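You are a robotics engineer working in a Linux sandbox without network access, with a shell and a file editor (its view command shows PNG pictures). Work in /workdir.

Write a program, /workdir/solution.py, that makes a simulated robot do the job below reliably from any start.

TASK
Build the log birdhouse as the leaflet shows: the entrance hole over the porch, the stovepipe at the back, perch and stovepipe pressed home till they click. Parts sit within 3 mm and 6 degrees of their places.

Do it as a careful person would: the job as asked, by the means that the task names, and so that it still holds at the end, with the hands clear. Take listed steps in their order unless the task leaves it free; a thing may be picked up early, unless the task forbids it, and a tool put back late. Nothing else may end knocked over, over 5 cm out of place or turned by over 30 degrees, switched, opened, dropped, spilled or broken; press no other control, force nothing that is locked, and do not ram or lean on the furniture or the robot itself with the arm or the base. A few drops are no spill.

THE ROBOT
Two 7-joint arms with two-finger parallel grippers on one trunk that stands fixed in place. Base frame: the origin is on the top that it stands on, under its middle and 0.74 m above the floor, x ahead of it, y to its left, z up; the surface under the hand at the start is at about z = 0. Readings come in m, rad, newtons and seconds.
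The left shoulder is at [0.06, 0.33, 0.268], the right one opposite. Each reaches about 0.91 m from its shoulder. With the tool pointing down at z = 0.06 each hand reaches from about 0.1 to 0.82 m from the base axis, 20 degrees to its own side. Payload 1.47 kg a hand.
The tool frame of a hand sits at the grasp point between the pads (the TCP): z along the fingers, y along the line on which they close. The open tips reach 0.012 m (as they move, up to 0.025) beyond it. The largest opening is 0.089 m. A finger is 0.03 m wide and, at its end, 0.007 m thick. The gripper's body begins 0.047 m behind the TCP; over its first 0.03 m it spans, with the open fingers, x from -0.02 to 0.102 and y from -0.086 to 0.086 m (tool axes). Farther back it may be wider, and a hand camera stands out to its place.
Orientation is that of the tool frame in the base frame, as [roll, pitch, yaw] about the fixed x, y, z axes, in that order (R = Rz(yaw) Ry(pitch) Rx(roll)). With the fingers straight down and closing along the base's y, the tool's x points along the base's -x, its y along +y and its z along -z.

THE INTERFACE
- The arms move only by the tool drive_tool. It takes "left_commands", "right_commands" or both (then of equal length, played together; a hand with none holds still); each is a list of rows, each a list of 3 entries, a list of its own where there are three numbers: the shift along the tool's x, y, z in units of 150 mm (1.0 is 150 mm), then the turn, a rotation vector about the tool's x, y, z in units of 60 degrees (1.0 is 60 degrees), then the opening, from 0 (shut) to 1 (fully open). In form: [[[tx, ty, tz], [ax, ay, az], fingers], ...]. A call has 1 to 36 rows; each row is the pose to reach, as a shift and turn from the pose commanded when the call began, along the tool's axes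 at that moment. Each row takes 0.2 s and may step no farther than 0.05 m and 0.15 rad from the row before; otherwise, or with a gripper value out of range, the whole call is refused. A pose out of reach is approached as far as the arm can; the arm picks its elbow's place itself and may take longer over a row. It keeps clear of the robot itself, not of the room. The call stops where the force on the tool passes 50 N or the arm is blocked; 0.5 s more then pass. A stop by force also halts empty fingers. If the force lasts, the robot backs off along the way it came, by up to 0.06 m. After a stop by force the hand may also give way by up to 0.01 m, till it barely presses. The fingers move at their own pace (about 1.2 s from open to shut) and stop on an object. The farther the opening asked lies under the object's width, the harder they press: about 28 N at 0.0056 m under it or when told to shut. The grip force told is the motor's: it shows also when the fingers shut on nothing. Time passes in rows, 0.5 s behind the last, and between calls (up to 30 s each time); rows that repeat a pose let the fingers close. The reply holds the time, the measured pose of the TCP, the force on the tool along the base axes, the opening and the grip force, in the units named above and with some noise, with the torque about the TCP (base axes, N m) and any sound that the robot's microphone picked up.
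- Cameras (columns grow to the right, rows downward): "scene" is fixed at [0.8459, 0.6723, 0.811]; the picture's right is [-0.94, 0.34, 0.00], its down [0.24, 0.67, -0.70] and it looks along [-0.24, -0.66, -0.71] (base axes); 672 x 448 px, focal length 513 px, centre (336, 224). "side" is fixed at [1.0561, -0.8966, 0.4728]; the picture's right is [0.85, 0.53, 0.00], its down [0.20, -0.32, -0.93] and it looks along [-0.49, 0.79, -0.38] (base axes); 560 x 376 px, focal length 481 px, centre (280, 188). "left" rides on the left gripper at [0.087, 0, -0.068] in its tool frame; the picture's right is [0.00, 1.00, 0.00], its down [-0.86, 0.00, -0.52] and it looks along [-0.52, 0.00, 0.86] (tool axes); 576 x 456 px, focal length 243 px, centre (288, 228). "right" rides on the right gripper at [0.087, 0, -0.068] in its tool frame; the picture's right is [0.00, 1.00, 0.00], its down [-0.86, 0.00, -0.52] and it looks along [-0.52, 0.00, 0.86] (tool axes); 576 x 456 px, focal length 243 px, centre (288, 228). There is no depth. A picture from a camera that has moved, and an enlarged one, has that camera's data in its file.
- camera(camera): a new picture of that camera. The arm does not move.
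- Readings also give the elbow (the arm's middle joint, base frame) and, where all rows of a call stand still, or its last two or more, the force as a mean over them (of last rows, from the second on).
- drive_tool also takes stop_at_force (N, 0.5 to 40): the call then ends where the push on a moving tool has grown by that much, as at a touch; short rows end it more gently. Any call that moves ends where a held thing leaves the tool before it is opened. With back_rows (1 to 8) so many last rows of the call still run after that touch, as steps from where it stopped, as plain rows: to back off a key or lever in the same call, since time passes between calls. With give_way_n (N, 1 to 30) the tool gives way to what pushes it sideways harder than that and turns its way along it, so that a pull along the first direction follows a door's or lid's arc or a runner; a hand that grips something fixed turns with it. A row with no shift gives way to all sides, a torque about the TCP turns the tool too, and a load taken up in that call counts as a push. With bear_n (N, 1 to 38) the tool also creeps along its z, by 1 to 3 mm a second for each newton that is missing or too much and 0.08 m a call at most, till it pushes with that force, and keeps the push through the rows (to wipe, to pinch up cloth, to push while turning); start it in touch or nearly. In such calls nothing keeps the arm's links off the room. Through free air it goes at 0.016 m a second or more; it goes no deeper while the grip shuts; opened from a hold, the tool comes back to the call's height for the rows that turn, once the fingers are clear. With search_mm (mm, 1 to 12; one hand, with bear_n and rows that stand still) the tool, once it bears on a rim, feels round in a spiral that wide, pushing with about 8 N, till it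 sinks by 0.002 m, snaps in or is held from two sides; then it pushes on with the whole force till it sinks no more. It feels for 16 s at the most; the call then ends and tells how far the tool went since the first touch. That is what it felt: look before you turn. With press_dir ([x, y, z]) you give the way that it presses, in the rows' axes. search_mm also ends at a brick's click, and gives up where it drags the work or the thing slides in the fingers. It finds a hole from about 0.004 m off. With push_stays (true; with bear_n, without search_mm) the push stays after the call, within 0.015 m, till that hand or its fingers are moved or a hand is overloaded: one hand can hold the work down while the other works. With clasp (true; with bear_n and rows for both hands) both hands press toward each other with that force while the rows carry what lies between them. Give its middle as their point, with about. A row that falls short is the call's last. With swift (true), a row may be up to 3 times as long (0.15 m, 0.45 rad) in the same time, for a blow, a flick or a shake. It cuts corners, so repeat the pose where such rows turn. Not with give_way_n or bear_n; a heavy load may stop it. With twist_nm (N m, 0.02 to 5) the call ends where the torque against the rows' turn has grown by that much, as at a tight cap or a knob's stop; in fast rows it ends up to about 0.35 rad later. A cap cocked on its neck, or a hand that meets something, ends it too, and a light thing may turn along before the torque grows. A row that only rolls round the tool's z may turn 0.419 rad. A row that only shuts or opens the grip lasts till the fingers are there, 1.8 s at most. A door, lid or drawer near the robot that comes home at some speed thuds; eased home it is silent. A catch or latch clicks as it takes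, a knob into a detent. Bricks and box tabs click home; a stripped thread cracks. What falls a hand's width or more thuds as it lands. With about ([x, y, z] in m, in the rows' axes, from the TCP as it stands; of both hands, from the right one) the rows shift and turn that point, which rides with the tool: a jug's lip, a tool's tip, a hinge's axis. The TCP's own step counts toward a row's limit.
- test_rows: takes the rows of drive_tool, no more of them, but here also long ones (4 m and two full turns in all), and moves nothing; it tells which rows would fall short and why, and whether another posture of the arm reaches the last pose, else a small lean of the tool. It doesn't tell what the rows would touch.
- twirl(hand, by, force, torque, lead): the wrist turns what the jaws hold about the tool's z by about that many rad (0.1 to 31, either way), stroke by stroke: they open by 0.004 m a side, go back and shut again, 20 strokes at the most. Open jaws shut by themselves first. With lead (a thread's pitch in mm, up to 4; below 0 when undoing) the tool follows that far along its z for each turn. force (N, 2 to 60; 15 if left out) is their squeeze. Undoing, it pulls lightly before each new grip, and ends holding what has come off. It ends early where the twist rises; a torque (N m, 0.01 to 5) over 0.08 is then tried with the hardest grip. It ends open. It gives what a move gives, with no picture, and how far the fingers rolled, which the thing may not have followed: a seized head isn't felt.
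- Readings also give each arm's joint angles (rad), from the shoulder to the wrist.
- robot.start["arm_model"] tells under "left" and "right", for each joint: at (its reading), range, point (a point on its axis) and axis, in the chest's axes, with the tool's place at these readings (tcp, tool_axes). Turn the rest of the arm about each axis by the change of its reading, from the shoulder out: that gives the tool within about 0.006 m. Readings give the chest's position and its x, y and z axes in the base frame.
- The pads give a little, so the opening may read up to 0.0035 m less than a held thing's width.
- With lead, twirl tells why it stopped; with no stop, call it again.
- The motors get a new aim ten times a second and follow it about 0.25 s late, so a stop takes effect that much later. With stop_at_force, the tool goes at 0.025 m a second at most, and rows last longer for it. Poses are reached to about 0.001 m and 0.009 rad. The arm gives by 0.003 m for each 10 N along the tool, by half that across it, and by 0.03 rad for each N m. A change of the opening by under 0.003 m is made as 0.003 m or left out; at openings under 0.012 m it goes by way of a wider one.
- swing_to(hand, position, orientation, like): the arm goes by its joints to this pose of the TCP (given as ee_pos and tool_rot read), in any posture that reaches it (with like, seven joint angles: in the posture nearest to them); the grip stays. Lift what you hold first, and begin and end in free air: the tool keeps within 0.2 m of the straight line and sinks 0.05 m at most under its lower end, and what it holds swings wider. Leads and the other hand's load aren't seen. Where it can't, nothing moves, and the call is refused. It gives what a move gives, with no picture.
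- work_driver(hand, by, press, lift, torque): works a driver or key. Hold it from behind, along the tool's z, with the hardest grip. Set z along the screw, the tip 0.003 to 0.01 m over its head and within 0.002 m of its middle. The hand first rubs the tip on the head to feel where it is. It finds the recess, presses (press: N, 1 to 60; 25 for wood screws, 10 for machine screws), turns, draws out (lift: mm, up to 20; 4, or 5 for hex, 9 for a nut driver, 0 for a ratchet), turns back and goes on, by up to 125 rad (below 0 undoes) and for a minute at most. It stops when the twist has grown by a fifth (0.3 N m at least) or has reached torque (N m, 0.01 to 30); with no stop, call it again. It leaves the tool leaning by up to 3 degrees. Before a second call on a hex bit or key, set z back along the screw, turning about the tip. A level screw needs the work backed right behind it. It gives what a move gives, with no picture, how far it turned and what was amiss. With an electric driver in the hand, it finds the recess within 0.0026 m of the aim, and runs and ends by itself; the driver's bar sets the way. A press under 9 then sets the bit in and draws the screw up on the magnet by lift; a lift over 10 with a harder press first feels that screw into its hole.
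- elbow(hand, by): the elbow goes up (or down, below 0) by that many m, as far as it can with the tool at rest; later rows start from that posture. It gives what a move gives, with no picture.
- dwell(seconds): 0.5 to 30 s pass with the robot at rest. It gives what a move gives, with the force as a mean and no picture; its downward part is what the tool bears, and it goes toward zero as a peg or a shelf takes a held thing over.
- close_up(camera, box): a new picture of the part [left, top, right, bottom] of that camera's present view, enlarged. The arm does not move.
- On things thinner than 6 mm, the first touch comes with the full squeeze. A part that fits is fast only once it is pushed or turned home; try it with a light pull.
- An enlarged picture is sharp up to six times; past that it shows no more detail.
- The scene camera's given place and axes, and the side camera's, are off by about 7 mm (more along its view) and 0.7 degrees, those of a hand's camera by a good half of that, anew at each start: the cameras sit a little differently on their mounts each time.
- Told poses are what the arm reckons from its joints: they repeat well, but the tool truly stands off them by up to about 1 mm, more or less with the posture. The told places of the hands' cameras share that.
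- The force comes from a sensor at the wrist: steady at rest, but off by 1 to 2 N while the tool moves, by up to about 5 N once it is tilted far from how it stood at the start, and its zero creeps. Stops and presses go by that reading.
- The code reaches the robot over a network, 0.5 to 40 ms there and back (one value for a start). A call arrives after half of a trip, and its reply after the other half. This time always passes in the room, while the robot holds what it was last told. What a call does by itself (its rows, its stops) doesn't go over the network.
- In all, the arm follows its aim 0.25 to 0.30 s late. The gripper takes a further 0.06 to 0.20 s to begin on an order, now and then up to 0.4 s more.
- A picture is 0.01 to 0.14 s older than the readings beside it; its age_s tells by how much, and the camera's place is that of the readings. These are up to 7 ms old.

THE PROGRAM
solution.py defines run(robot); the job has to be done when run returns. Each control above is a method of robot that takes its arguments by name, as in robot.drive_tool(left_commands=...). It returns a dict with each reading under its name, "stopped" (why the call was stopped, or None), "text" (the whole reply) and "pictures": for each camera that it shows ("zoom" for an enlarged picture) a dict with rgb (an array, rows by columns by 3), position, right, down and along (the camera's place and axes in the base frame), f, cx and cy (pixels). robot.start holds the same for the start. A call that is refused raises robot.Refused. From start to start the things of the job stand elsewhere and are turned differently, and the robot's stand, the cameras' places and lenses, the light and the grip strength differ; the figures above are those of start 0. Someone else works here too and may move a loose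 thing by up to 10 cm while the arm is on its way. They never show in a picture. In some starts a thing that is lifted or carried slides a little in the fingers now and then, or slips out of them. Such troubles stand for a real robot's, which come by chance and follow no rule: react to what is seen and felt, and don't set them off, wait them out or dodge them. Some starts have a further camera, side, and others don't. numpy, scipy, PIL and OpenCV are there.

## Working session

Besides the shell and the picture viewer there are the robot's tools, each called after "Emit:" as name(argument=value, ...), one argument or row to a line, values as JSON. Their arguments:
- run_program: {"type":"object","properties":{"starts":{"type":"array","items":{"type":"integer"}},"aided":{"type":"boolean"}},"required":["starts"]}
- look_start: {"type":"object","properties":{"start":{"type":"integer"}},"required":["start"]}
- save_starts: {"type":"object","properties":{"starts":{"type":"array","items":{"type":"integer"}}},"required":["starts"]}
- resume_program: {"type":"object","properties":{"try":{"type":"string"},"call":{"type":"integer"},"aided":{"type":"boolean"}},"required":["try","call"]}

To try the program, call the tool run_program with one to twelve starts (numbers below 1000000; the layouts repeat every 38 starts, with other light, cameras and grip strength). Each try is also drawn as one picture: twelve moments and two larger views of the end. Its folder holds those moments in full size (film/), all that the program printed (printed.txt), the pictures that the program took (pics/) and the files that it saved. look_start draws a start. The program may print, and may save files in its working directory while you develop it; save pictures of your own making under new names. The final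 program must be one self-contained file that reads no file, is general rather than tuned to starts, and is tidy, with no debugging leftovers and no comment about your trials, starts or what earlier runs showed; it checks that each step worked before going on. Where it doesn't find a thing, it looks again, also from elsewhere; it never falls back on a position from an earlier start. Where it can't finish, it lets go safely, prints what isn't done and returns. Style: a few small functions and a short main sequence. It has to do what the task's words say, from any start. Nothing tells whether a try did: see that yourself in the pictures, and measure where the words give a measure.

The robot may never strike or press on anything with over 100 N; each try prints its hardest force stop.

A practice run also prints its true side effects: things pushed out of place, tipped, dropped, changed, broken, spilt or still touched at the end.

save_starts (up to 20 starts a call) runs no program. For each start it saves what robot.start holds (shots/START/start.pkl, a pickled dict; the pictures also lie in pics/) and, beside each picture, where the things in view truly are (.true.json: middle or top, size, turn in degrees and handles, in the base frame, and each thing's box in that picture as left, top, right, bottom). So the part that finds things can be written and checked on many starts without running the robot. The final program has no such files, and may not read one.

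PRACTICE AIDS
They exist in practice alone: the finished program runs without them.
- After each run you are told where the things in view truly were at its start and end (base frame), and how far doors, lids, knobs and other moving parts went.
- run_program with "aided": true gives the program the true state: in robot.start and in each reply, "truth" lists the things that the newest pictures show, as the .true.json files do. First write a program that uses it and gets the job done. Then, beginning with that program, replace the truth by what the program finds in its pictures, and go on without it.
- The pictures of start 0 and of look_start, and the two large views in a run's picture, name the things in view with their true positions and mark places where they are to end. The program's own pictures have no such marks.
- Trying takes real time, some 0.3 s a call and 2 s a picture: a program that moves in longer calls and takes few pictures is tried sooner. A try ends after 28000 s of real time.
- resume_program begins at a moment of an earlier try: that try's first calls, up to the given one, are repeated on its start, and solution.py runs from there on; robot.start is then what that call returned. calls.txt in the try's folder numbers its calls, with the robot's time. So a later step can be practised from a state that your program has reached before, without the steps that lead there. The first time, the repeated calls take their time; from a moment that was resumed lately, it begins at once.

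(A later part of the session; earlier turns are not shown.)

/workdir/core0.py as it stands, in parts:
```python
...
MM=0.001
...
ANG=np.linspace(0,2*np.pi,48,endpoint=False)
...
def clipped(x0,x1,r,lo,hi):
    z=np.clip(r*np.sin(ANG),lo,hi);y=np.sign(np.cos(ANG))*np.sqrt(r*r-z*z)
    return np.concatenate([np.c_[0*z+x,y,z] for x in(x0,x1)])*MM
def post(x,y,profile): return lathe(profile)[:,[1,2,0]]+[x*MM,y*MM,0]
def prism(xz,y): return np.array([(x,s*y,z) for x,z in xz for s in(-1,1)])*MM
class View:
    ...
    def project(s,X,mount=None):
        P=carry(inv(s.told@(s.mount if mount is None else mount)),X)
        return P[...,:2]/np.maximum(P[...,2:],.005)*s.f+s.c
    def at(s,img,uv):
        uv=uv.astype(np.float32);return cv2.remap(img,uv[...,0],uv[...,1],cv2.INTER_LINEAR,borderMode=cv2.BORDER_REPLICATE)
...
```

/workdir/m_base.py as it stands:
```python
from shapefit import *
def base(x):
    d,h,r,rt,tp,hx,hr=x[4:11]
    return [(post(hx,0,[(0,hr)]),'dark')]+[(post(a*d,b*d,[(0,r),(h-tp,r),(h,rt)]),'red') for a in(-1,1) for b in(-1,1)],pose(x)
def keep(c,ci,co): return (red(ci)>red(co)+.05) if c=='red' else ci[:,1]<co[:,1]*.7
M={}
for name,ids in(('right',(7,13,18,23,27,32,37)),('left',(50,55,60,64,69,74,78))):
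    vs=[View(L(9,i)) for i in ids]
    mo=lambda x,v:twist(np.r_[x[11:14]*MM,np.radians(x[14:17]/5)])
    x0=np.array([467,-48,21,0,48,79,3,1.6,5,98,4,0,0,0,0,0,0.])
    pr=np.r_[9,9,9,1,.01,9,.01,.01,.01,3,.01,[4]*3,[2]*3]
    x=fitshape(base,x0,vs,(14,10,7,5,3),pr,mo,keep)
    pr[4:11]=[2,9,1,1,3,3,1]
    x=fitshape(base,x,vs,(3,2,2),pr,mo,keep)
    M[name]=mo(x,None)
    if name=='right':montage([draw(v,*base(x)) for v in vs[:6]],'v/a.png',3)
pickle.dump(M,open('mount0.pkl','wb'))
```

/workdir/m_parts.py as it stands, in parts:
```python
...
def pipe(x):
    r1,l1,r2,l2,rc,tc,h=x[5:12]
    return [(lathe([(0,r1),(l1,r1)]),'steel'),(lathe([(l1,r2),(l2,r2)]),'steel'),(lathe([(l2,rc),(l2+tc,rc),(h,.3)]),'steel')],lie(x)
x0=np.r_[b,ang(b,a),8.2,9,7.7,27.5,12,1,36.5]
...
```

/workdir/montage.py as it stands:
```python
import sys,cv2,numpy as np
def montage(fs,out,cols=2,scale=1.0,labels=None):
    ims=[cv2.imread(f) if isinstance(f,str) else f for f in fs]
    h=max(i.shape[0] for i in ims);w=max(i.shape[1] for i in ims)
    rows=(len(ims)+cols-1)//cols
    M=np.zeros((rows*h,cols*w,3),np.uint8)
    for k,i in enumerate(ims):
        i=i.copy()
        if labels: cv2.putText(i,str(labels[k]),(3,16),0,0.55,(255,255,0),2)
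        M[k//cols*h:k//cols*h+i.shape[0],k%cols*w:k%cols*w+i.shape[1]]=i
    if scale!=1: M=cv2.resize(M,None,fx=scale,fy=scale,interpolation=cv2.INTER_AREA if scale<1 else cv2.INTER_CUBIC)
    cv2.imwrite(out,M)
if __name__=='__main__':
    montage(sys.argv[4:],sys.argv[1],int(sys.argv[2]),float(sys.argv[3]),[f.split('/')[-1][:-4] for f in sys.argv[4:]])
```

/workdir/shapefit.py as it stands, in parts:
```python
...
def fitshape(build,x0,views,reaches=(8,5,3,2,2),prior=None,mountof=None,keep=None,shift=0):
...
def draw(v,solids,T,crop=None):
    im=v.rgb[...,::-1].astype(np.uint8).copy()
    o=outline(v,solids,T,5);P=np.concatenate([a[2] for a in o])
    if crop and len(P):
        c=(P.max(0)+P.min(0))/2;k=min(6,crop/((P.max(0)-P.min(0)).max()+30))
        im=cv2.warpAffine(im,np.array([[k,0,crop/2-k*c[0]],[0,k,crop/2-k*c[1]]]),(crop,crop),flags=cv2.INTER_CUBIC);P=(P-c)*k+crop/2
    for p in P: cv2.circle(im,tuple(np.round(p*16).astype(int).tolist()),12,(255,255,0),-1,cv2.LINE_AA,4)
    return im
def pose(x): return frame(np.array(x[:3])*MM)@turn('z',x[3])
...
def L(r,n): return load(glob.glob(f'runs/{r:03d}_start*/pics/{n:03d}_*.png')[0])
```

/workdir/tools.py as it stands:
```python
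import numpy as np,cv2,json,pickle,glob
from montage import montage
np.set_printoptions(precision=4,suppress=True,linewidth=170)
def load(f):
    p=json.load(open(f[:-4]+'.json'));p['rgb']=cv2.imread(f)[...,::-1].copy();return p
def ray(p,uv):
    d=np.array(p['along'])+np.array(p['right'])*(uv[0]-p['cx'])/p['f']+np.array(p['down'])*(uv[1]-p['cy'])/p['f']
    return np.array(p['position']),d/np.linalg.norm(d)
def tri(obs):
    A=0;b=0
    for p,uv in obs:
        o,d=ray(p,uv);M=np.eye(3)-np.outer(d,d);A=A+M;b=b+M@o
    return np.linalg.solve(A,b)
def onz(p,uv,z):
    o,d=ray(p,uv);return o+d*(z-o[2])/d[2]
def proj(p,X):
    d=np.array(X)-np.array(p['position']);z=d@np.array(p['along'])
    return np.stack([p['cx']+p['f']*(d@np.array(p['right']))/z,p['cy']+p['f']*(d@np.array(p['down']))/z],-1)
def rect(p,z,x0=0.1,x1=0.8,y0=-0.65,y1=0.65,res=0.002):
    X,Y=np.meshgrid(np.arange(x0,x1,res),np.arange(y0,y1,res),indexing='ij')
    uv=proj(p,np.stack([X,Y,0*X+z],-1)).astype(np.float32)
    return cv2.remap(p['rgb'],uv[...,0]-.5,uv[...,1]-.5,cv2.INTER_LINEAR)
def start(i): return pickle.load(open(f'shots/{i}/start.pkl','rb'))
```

View /workdir/v/a.png

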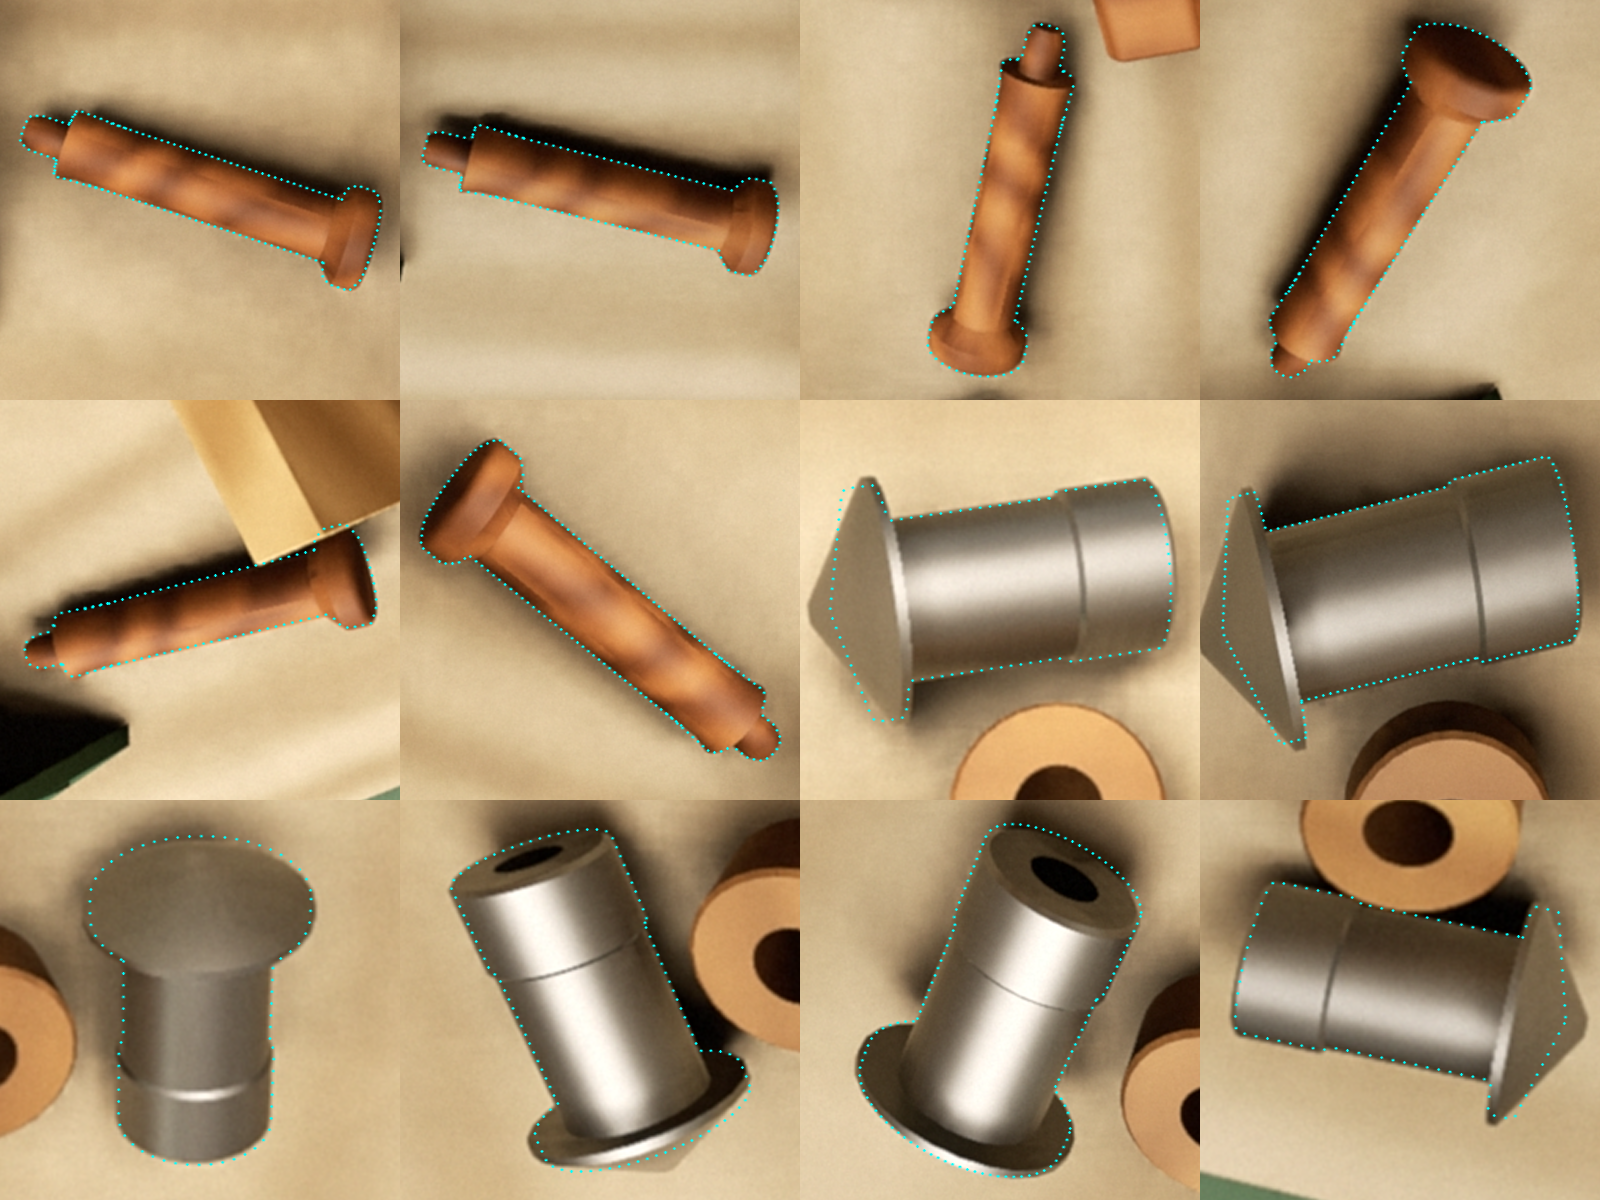

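```bash
cd /workdir; sed -i "s/'steel')/'any')/g" m_parts.py; python3 m_parts.py | tail -3; python3 m_base.py; python3 montage.py v/a.png 4 0.7 runs/009_start0/pics/{085,092,100,108,115,123,086,093,101,109,116,124,129,134,138,143}_zoom.png
```

```text
n 683 med 0.596 x [661.38 128.79  14.95 100.8   -7.11   8.07   9.01   7.59  27.56  11.82   0.95  36.39]
n 672 med 0.461 x [661.35 128.89  14.91 100.71  -7.54   8.06   8.96   7.57  27.68  11.48   1.04  36.09]
n 622 med 0.458 x [635.14 138.65  19.39   0.    10.99  11.48   4.52]
n 839 med 0.365 x [465.13 -48.91  20.71  -0.04  48.01  81.25   2.78   1.6    5.    99.9    4.    -3.24   0.48  -1.85  -0.67  -0.29   0.51]
n 831 med 0.234 x [465.02 -48.84  20.04  -0.26  48.38  79.72   2.56   2.57   1.51 100.69   3.93  -2.79   0.51  -3.98  -0.66  -0.78   1.5 ]
n 843 med 0.365 x [464.51 -50.53  19.8   -0.37  48.01  80.78   2.77   1.6    5.   100.17   4.     0.68   1.21   6.05  -1.73  -0.48   2.13]
n 852 med 0.223 x [464.46 -50.54  19.46  -0.37  48.13  82.12   2.54   1.52   2.9  100.37   3.93   0.67   0.97   5.51  -2.02  -0.47   2.09]
```

View /workdir/v/a.png

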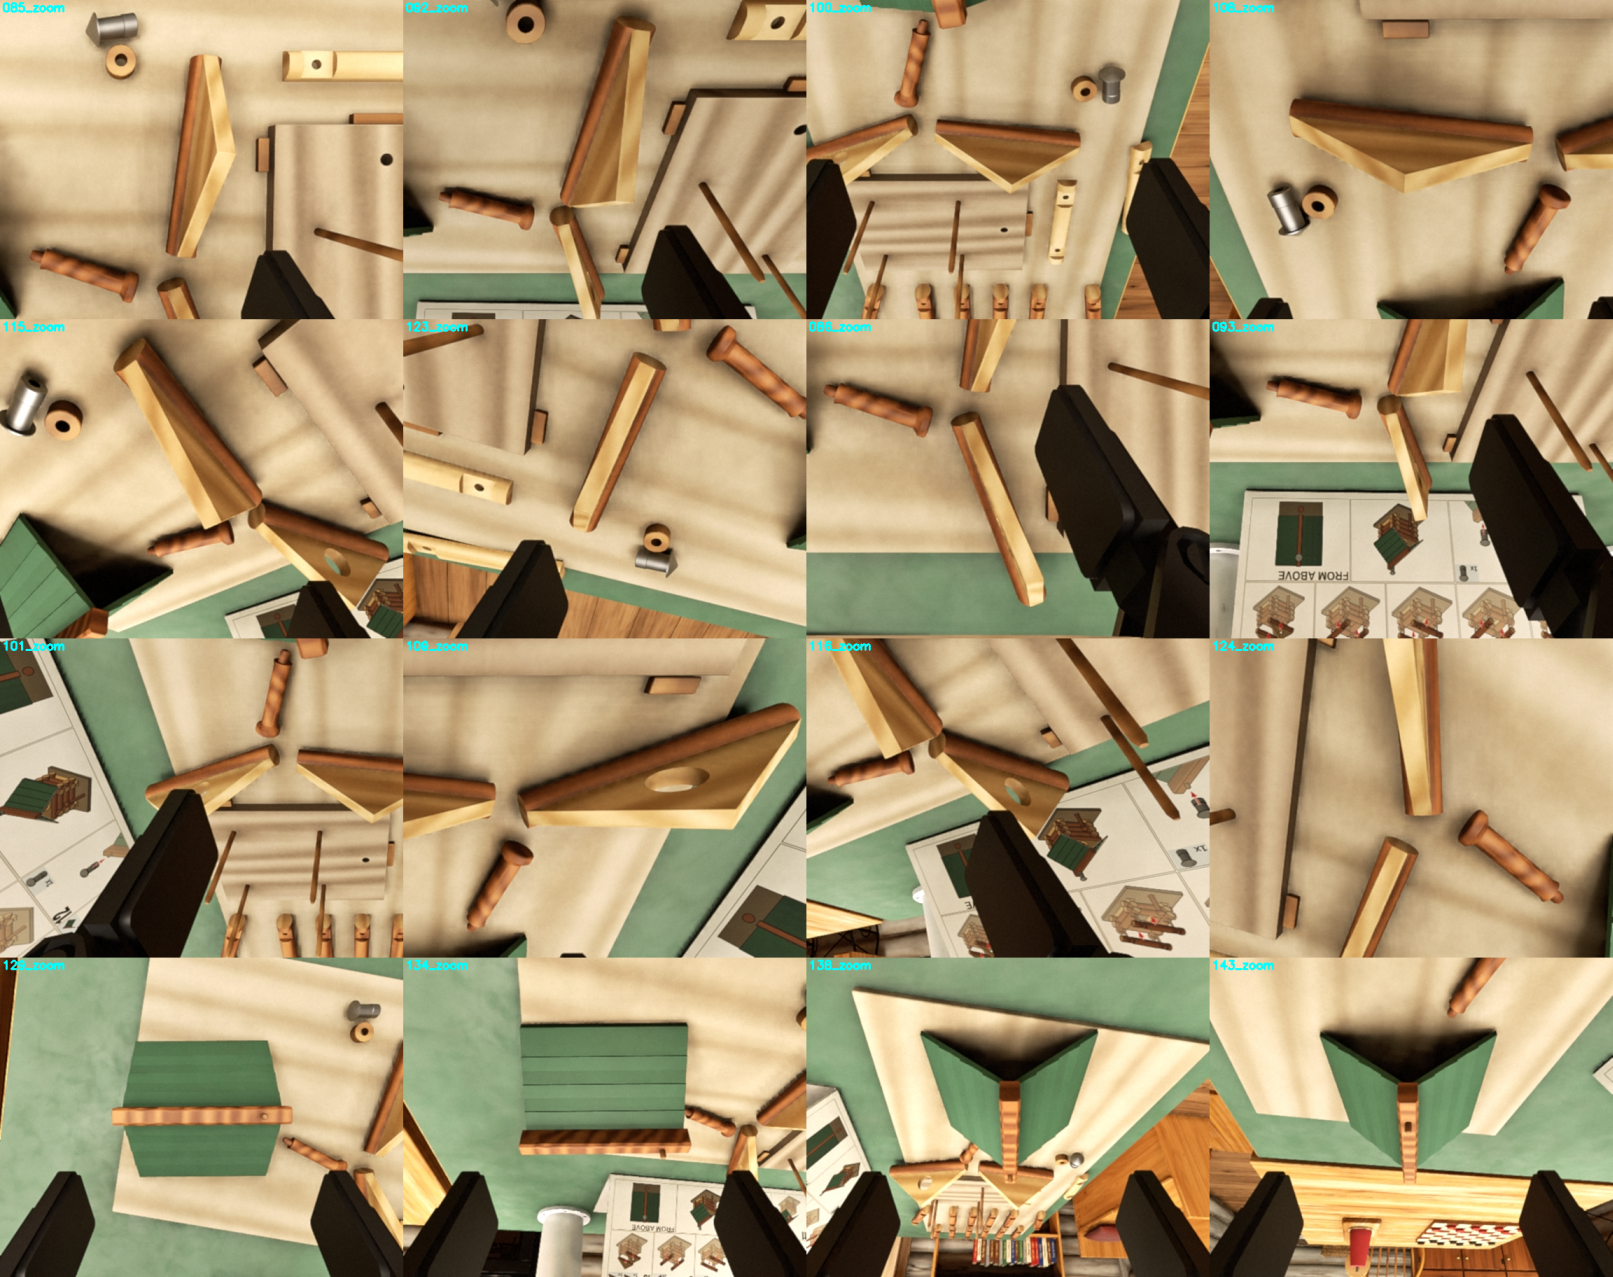

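```bash
cd /workdir; cat > m_parts2.py <<'E'
from shapefit import *
import shapefit
M=pickle.load(open('mount0.pkl','rb'))
vs=lambda ids,arm,r=9:[View(L(r,i),M[arm]) for i in ids]
G=vs((85,92,100,108,115,123),'left');E=vs((86,93,101,109,116,124),'left');Rf=vs((129,134,138,143,147,152),'left')
def gable(x):
    hl,r,t,pl,z1,z2,top=x[4:11]
    return [(clipped(-hl,hl,r,-10.5,top),'any'),(prism([(-pl,top),(-pl,z1),(0,z2),(pl,z1),(pl,top)],t),'any2')],pose(x)
x0=np.r_[566,88,19,173,70,11,5,70,11,68.5,9.8]
x=fitshape(gable,x0,G,(10,7,5,3),np.r_[9,9,9,9,[.01]*7]);x=fitshape(gable,x,G,(5,3,2,2),np.r_[9,9,9,9,[3]*6,.01])
ims=[draw(v,*gable(x),400) for v in G]
def ent(x):
    s,T=gable(x);zc,rh=x[11:13]
    disc=lambda y:np.array([(rh*np.cos(a),y,zc+rh*np.sin(a)) for a in ANG])*MM
    return [(disc(5),'h1'),(disc(-5),'h2')],T
print([ (t['name'],t) for t in json.load(open('shots/0/pics/000_scene.true.json'))['things'] if 'gable' in t['name']] if 0 else '')
def roof(x):
    hl,w,ze,zr,rl,rw,rt,px,pr,ph,th,ch=x[4:16]
    s=[]
    for sg in(-1,1):
        s.append((np.array([(a*hl,sg*y,z) for a in(-1,1) for y,z in((w,ze),(w-th*.64,ze-th*.77),(0,zr),(0,zr-th*1.3))])*MM,'any'))
    s.append((np.array([(a*rl,sg*y,z) for a in(-1,1) for sg in(-1,1) for y,z in((rw,zr-8),(rw,rt-ch),(rw-ch,rt))])*MM,'red'))
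    s.append((post(px,0,[(rt,pr),(rt+ph,pr*.8)]),'peg'))
    return s,pose(x)
x0=np.r_[511,308,8,100.5,82.5,85,4,76,85.5,8,83,-57,3.3,10,5,2]
x=fitshape(roof,x0,Rf,(12,10,7,5),np.r_[9,9,.01,9,[3]*7,.01,.01,.01,.01,.01]);x=fitshape(roof,x,Rf,(5,3,2,2),np.r_[9,9,.01,9,[3]*12])
ims+=[draw(v,*roof(x),400) for v in Rf]
montage(ims,'v/a.png',4,1)
E
python3 m_parts2.py; python3 -c "
import json,glob
print(glob.glob('shots/0/pics/*'))
d=json.load(open('shots/0/pics/000_scene.true.json'));print(str(d)[-1500:])"
```

```text
n 1169 med 0.481 x [565.3   86.91  18.09 172.91  70.03  10.98   4.89  69.97  10.98  68.49   9.84]
n 1165 med 0.4 x [565.29  86.92  18.16 172.88  70.21  10.95   4.77  69.9   10.84  68.73   9.85]

n 1409 med 0.517 x [512.82 308.59   8.   100.13  78.12  83.25   3.41  76.45  81.88   7.91  88.32 -56.99   3.28  10.     4.99   2.  ]
n 1389 med 0.412 x [512.82 308.53   8.   100.11  78.17  83.15   3.42  76.51  81.72   7.96  89.12 -55.15   3.03   8.16   5.32   3.09]
['shots/0/pics/000_scene.png', 'shots/0/pics/000_left.json', 'shots/0/pics/000_left.png', 'shots/0/pics/000_side.true.json', 'shots/0/pics/000_scene.json', 'shots/0/pics/000_scene.true.json', 'shots/0/pics/000_right.true.json', 'shots/0/pics/000_right.png', 'shots/0/pics/000_left.true.json', 'shots/0/pics/000_side.json', 'shots/0/pics/000_right.json', 'shots/0/pics/000_side.png']
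[0.562, -0.42, 0.02], 'size': [0.14, 0.022, 0.021], 'yaw': 90.0, 'tilt': 0, 'foot_top_z': [0.009, 0.03], 'box': [289, 123, 313, 158]}, {'name': 'notched log', 'centre': [0.508, -0.25, 0.02], 'size': [0.14, 0.022, 0.021], 'yaw': 90.0, 'tilt': 0, 'foot_top_z': [0.009, 0.03], 'box': [328, 153, 356, 194]}, {'name': 'notched log', 'centre': [0.508, -0.42, 0.02], 'size': [0.14, 0.022, 0.021], 'yaw': 90.0, 'tilt': 0, 'foot_top_z': [0.009, 0.03], 'box': [308, 119, 332, 154]}, {'name': 'notched log', 'centre': [0.454, -0.25, 0.02], 'size': [0.14, 0.022, 0.021], 'yaw': 90.0, 'tilt': 0, 'foot_top_z': [0.009, 0.03], 'box': [348, 149, 377, 189]}, {'name': 'notched log', 'centre': [0.454, -0.42, 0.02], 'size': [0.14, 0.022, 0.021], 'yaw': 90.0, 'tilt': 0, 'foot_top_z': [0.009, 0.03], 'box': [326, 115, 351, 149]}, {'name': 'notched log', 'centre': [0.368, -0.246, 0.02], 'size': [0.14, 0.022, 0.021], 'yaw': 72.0, 'tilt': 0, 'foot_top_z': [0.009, 0.03], 'box': [386, 142, 402, 182]}, {'name': 'notched log', 'centre': [0.404, -0.446, 0.02], 'size': [0.14, 0.022, 0.021], 'yaw': -97.0, 'tilt': 0, 'foot_top_z': [0.009, 0.03], 'box': [342, 106, 363, 140]}, {'name': 'entrance gable', 'centre': [0.409, 0.078, 0.049], 'size': [0.14, 0.022, 0.079], 'yaw': -159.0, 'tilt': 0, 'foot_top_z': [0.009, 0.088], 'box': [414, 231, 466, 277]}, {'name': 'plain gable', 'centre': [0.566, 0.088, 0.049], 'size': [0.14, 0.022, 0.079], 'yaw': 173.0, 'tilt': 0, 'foot_top_z': [0.009, 0.088], 'box': [338, 254, 408, 291]}]}
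```

View /workdir/v/a.png

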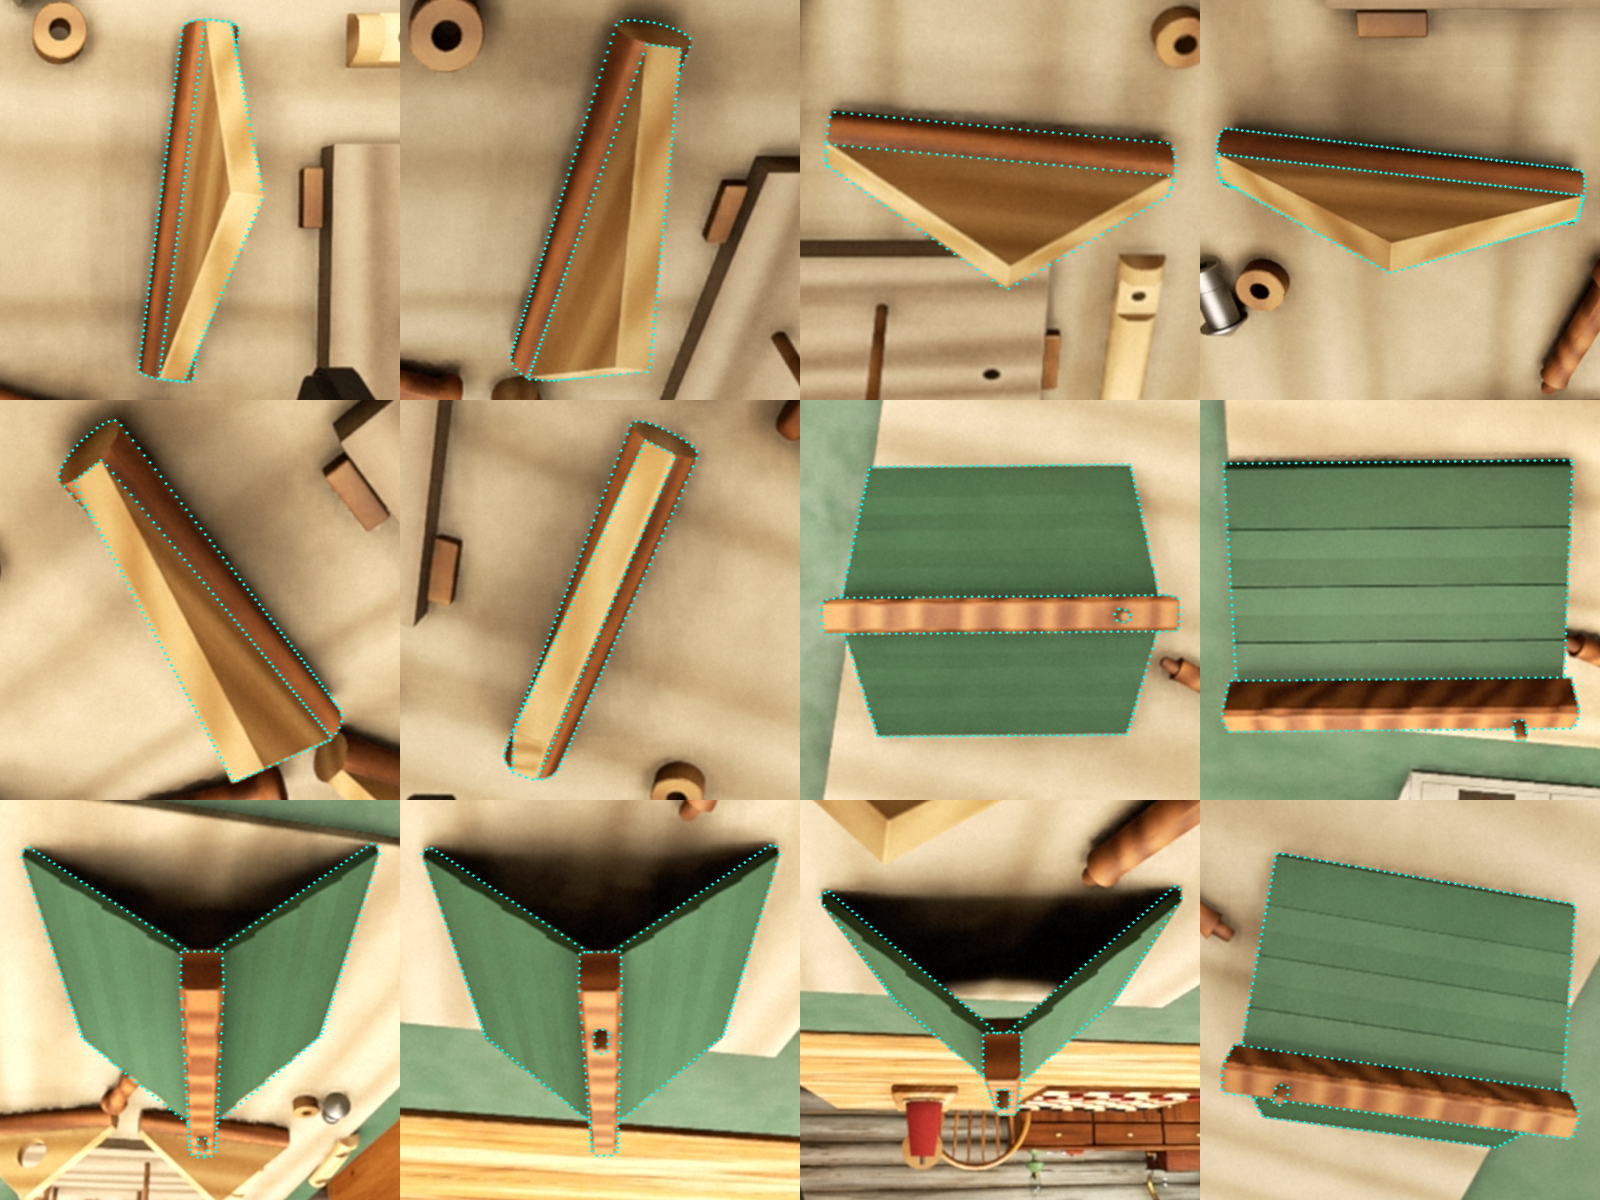

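```bash
cd /workdir; ls runs/007_start0/pics | grep png; cat runs/007_start0/printed.txt | cut -c1-220 | head -40; cat runs/007_start0/calls.txt | cut -c1-150 | head -50; python3 montage.py v/a.png 4 0.7 runs/007_start0/pics/*_zoom.png
```

```text
000_left.png
000_right.png
000_scene.png
000_side.png
005_right.png
007_right.png
009_right.png
025_right.png
026_zoom.png
029_right.png
030_zoom.png
031_zoom.png
032_left.png
034_right.png
035_zoom.png
036_zoom.png
038_right.png
039_zoom.png
040_left.png
043_right.png
044_zoom.png
045_left.png
047_right.png
048_zoom.png
049_left.png
right t 1.8 to [ 0.45 -0.33  0.3 ] err [0.3 0.3 0.1] [-0.03 -0.    0.09] q [ 0.328 -0.314 -0.283  2.142 -0.091  1.306 -3.061] F [ 0.   0.  -0.3] gap 0.0887 0.1 None []
right t 4.2 to [ 0.45 -0.33  0.3 ] err [ 0.  -0.1  0.6] [-0.   -0.09 -0.22] q [ 0.047 -0.302 -0.042  2.142 -0.012  1.3   -1.555] F [ 0.5  0.5 -0.3] gap 0.0887 0.0 None []
right t 5.4 to [ 0.45 -0.33  0.3 ] err [ 0.1 -0.1  0.6] [-0.   -0.02 -0.1 ] q [ 0.049 -0.302 -0.042  2.142 -0.014  1.302 -1.557] F [ 0.2 -0.3  0.2] gap 0.0887 0.0 None []
  cam in tool [ 0.087   0.0002 -0.0664] [-0.5162 -0.0004  0.8564] [0.0005 1.     0.0007]
right t 6.6 to [ 0.45 -0.33  0.3 ] err [ 0.1 -0.1  0.6] [-0.   -0.02 -0.1 ] q [ 0.049 -0.302 -0.042  2.142 -0.014  1.302 -1.557] F [ 0.  -0.2 -0.1] gap 0.0887 0.1 None []
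  cam in tool [ 0.087   0.0002 -0.0665] [-0.5162 -0.0003  0.8564] [0.0005 1.     0.0007]
right t 7.8 to [ 0.45 -0.33  0.3 ] err [ 0.1 -0.1  0.6] [-0.   -0.02 -0.1 ] q [ 0.049 -0.302 -0.042  2.142 -0.014  1.302 -1.557] F [ 0.2 -0.1  0. ] gap 0.0887 0.1 None []
  cam in tool [ 0.087   0.0002 -0.0665] [-0.5162 -0.0003  0.8564] [0.0005 1.     0.0007]
right t 8.5 to [ 0.45 -0.3   0.3 ] err [-0.3 -0.2  0.2] [-0.11 -0.02 -0.1 ] q [ 0.077 -0.298  0.002  2.138 -0.002  1.302 -1.492] F [ 0.4 -0.2 -0.2] gap 0.0887 0.0 None []
right t 9.7 to [ 0.45 -0.3   0.3 ] err [-0.4 -0.5  0.3] [-0.   -0.02 -0.1 ] q [ 0.075 -0.298  0.     2.138  0.     1.302 -1.494] F [-0.1 -0.3  0. ] gap 0.0887 0.0 None []
right t 10.8 to [ 0.45 -0.3   0.3 ] err [-0.4 -0.5  0.2] [-0.   -0.02 -0.1 ] q [ 0.075 -0.298  0.     2.138  0.     1.302 -1.494] F [-0.1 -0.3  0. ] gap 0.0887 0.1 None []
right t 11.6 to [ 0.451 -0.3    0.3  ] err [-0.1  0.2  0.3] [-0.   -0.02 -0.1 ] q [ 0.077 -0.293  0.     2.135  0.     1.302 -1.492] F [ 0.  -0.4  0. ] gap 0.0887 0.1 None []
right t 12.4 to [ 0.452 -0.3    0.3  ] err [ 0.  -0.3  0.3] [-0.   -0.02 -0.1 ] q [ 0.077 -0.29   0.     2.131  0.     1.3   -1.494] F [0. 0. 0.] gap 0.0887 0.1 None []
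right t 13.1 to [ 0.453 -0.3    0.3  ] err [ 0.1 -0.7  0. ] [-0.   -0.02 -0.1 ] q [ 0.075 -0.288  0.     2.129  0.     1.3   -1.494] F [ 0.  -0.1  0. ] gap 0.0887 0.1 None []
right t 13.9 to [ 0.453 -0.3    0.299] err [ 0.2  0.4 -0.3] [-0.   -0.02 -0.1 ] q [ 0.077 -0.286  0.     2.131  0.     1.297 -1.492] F [0. 0. 0.] gap 0.0887 0.2 None []
right t 15.0 to [ 0.453 -0.3    0.299] err [ 0.2  0.3 -0.2] [-0.   -0.02 -0.1 ] q [ 0.077 -0.286  0.     2.131  0.     1.297 -1.492] F [-0.1 -0.2  0.1] gap 0.0887 0.0 None []
left t 18.0 to [0.45 0.1  0.3 ] err [ 0.   0.1 -0.1] [ 0.23 -0.09  0.27] q [ 0.7   -0.091 -0.157  1.934 -0.017  1.297 -1.019] F [-0.6  0.2  0.2] gap 0.0887 0.0 None []
left t 20.9 to [0.45 0.1  0.3 ] err [-0.1 -0.7 -0.2] [ 0.09  0.11 -0.11] q [ 0.613 -0.087 -0.075  1.93  -0.007  1.3    0.538] F [-0.3  0.1  0.2] gap 0.0887 0.1 None []
right t 23.9 to [ 0.45 -0.3   0.3 ] err [ 0.3 -0.1 -0.2] [0.09 0.   0.17] q [-0.155 -0.304  0.201  2.138  0.063  1.302  0.017] F [ 0.3 -0.1  0.2] gap 0.0887 0.2 None []
right t 27.2 to [ 0.45   -0.1577  0.3899] err [-0.3     0.1917 -0.0875] [0.   0.25 0.01] q [-0.232 -0.283  0.124  2.149  1.052  1.524  1.258] F [0.1 0.8 0.1] gap 0.0887 0.0 None []
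  cam in tool [ 0.0875 -0.0006 -0.0672] [-0.5182  0.0007  0.8552] [-0.0013  1.     -0.0015]
left t 29.0 to [0.45 0.1  0.3 ] err [-0.1 -0.7 -0.3] [ 0.09  0.06 -0.  ] q [ 0.613 -0.087 -0.075  1.93  -0.007  1.3    0.539] F [0.  0.2 0.3] gap 0.0228 0.0 None []
  cam in tool [ 0.0875 -0.0011 -0.0674] [-0.517   0.0006  0.856 ] [0.0035 1.     0.0014]
  cam in tool [ 0.0864  0.0005 -0.0659] [-0.5187 -0.0018  0.8549] [-0.0004  1.      0.0018]
left t 32.0 to [0.45 0.1  0.3 ] err [-0.2 -0.2 -0.1] [ 0.11  0.02 -0.01] q [ 0.644 -0.091 -0.106  1.934 -0.01   1.299 -1.03 ] F [-0.4  0.4  0.1] gap 0.0228 0.1 None []
  cam in tool [ 0.0875 -0.0011 -0.0674] [-0.517   0.0006  0.856 ] [0.0035 1.     0.0014]
left t 33.2 to [0.45 0.1  0.3 ] err [-0.1 -0.4 -0.1] [ 0.    0.02 -0.01] q [ 0.644 -0.091 -0.106  1.934 -0.009  1.297 -1.03 ] F [-0.1  0.6  0.1] gap 0.0 22.4 None []
  cam in tool [ 0.0875 -0.0011 -0.0674] [-0.517   0.0006  0.856 ] [0.0035 1.     0.0014]
  cam in tool [ 0.0872  0.0003 -0.0665] [-0.5176 -0.0002  0.8556] [-0.0005  1.      0.    ]
left t 34.9 to [0.45 0.1  0.3 ] err [-0.1 -0.4 -0.2] [ 0.    0.02 -0.01] q [ 0.644 -0.091 -0.106  1.934 -0.009  1.297 -1.03 ] F [-0.1  0.5  0. ] gap 0.0401 0.0 None []
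  cam in tool [ 0.0875 -0.0011 -0.0674] [-0.5171  0.0006  0.8559] [0.0035 1.     0.0014]
  cam in tool [ 0.0872  0.0003 -0.0666] [-0.5176 -0.0002  0.8556] [-0.0005  1.     -0.0001]
left t 36.5 to [0.45 0.1  0.3 ] err [-0.1 -0.4 -0.3] [ 0.    0.02 -0.01] q [ 0.644 -0.091 -0.106  1.934 -0.009  1.297 -1.03 ] F [-0.3  0.4  0.1] gap 0.0883 0.1 None []
  cam in tool [ 0.0875 -0.0011 -0.0674] [-0.5171  0.0006  0.8559] [0.0035 1.     0.0014]
  cam in tool [ 0.0872  0.0003 -0.0666] [-0.5176 -0.0001  0.8556] [-0.0005  1.     -0.0002]
1 1.8 s swing_to
2 4.2 s swing_to
3 5.4 s drive_tool
4 5.4 s camera
5 6.6 s drive_tool
6 6.6 s camera
7 7.8 s drive_tool
8 7.8 s camera
9 8.5 s drive_tool
10 9.7 s drive_tool
11 10.8 s drive_tool
12 11.6 s drive_tool
13 12.4 s drive_tool
14 13.1 s drive_tool
15 13.9 s drive_tool
16 15.0 s drive_tool
17 18.0 s drive_tool
18 20.9 s drive_tool
19 23.9 s drive_tool
20 27.2 s drive_tool
21 27.2 s camera
22 27.2 s close_up
23 29.0 s drive_tool
24 29.0 s camera
25 29.0 s close_up
26 29.0 s close_up
27 29.1 s camera
28 32.0 s drive_tool
29 32.0 s camera
30 32.1 s close_up
31 32.1 s close_up
32 33.2 s drive_tool
33 33.3 s camera
34 33.3 s close_up
35 33.3 s camera
36 34.9 s drive_tool
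37 34.9 s camera
38 34.9 s close_up
39 34.9 s camera
40 36.5 s drive_tool
41 36.5 s camera
42 36.5 s close_up
43 36.6 s camera
```

View /workdir/v/a.png

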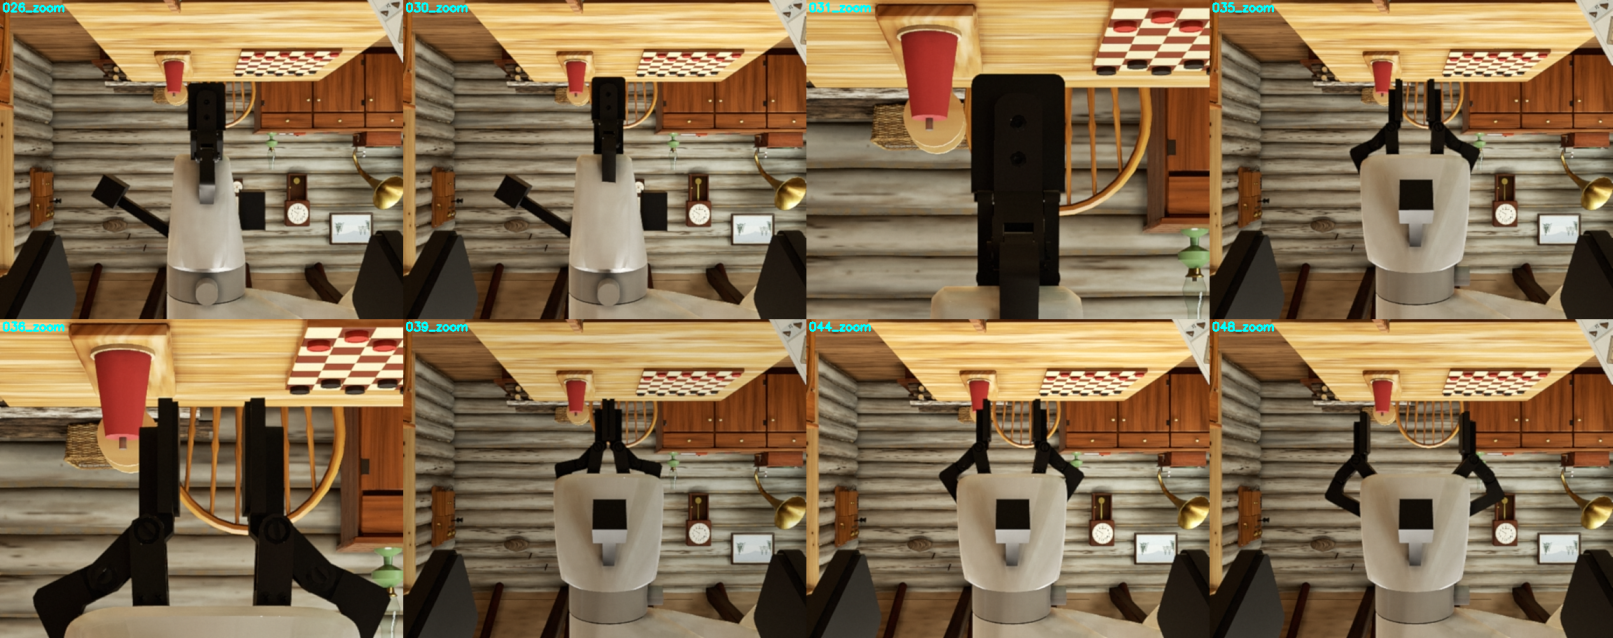

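```bash
cd /workdir; cat > m_grip.py <<'E'
from shapefit import *
M=pickle.load(open('mount0.pkl','rb'))
ims=[]
for n in (39,35,44,48,30):
    v=View(L(7,n),M['right']);k=2.6
    Z,Y=np.meshgrid(np.arange(-190,40,1/k),np.arange(-110,110,1/k),indexing='ij')
    X=np.stack([0.45+Y*MM,0.1+0*Y,0.3-Z*MM],-1)
    im=v.at(v.rgb,v.project(X))[...,::-1];im=(255*(im/255)**.6).astype(np.uint8).copy()
    for y in range(-100,101,20):
        cv2.line(im,(int((y+110)*k),0),(int((y+110)*k),999),(255,255,0),1);cv2.putText(im,str(y),(int((y+110)*k),12),0,.4,(0,255,255))
    for z in range(-180,41,20):
        cv2.line(im,(0,int((z+190)*k)),(999,int((z+190)*k)),(255,255,0),1);cv2.putText(im,str(z),(0,int((z+190)*k)-2),0,.4,(0,255,255))
    ims.append(im)
montage(ims,'v/a.png',3)
E
python3 m_grip.py
```

```text
(no output)
```

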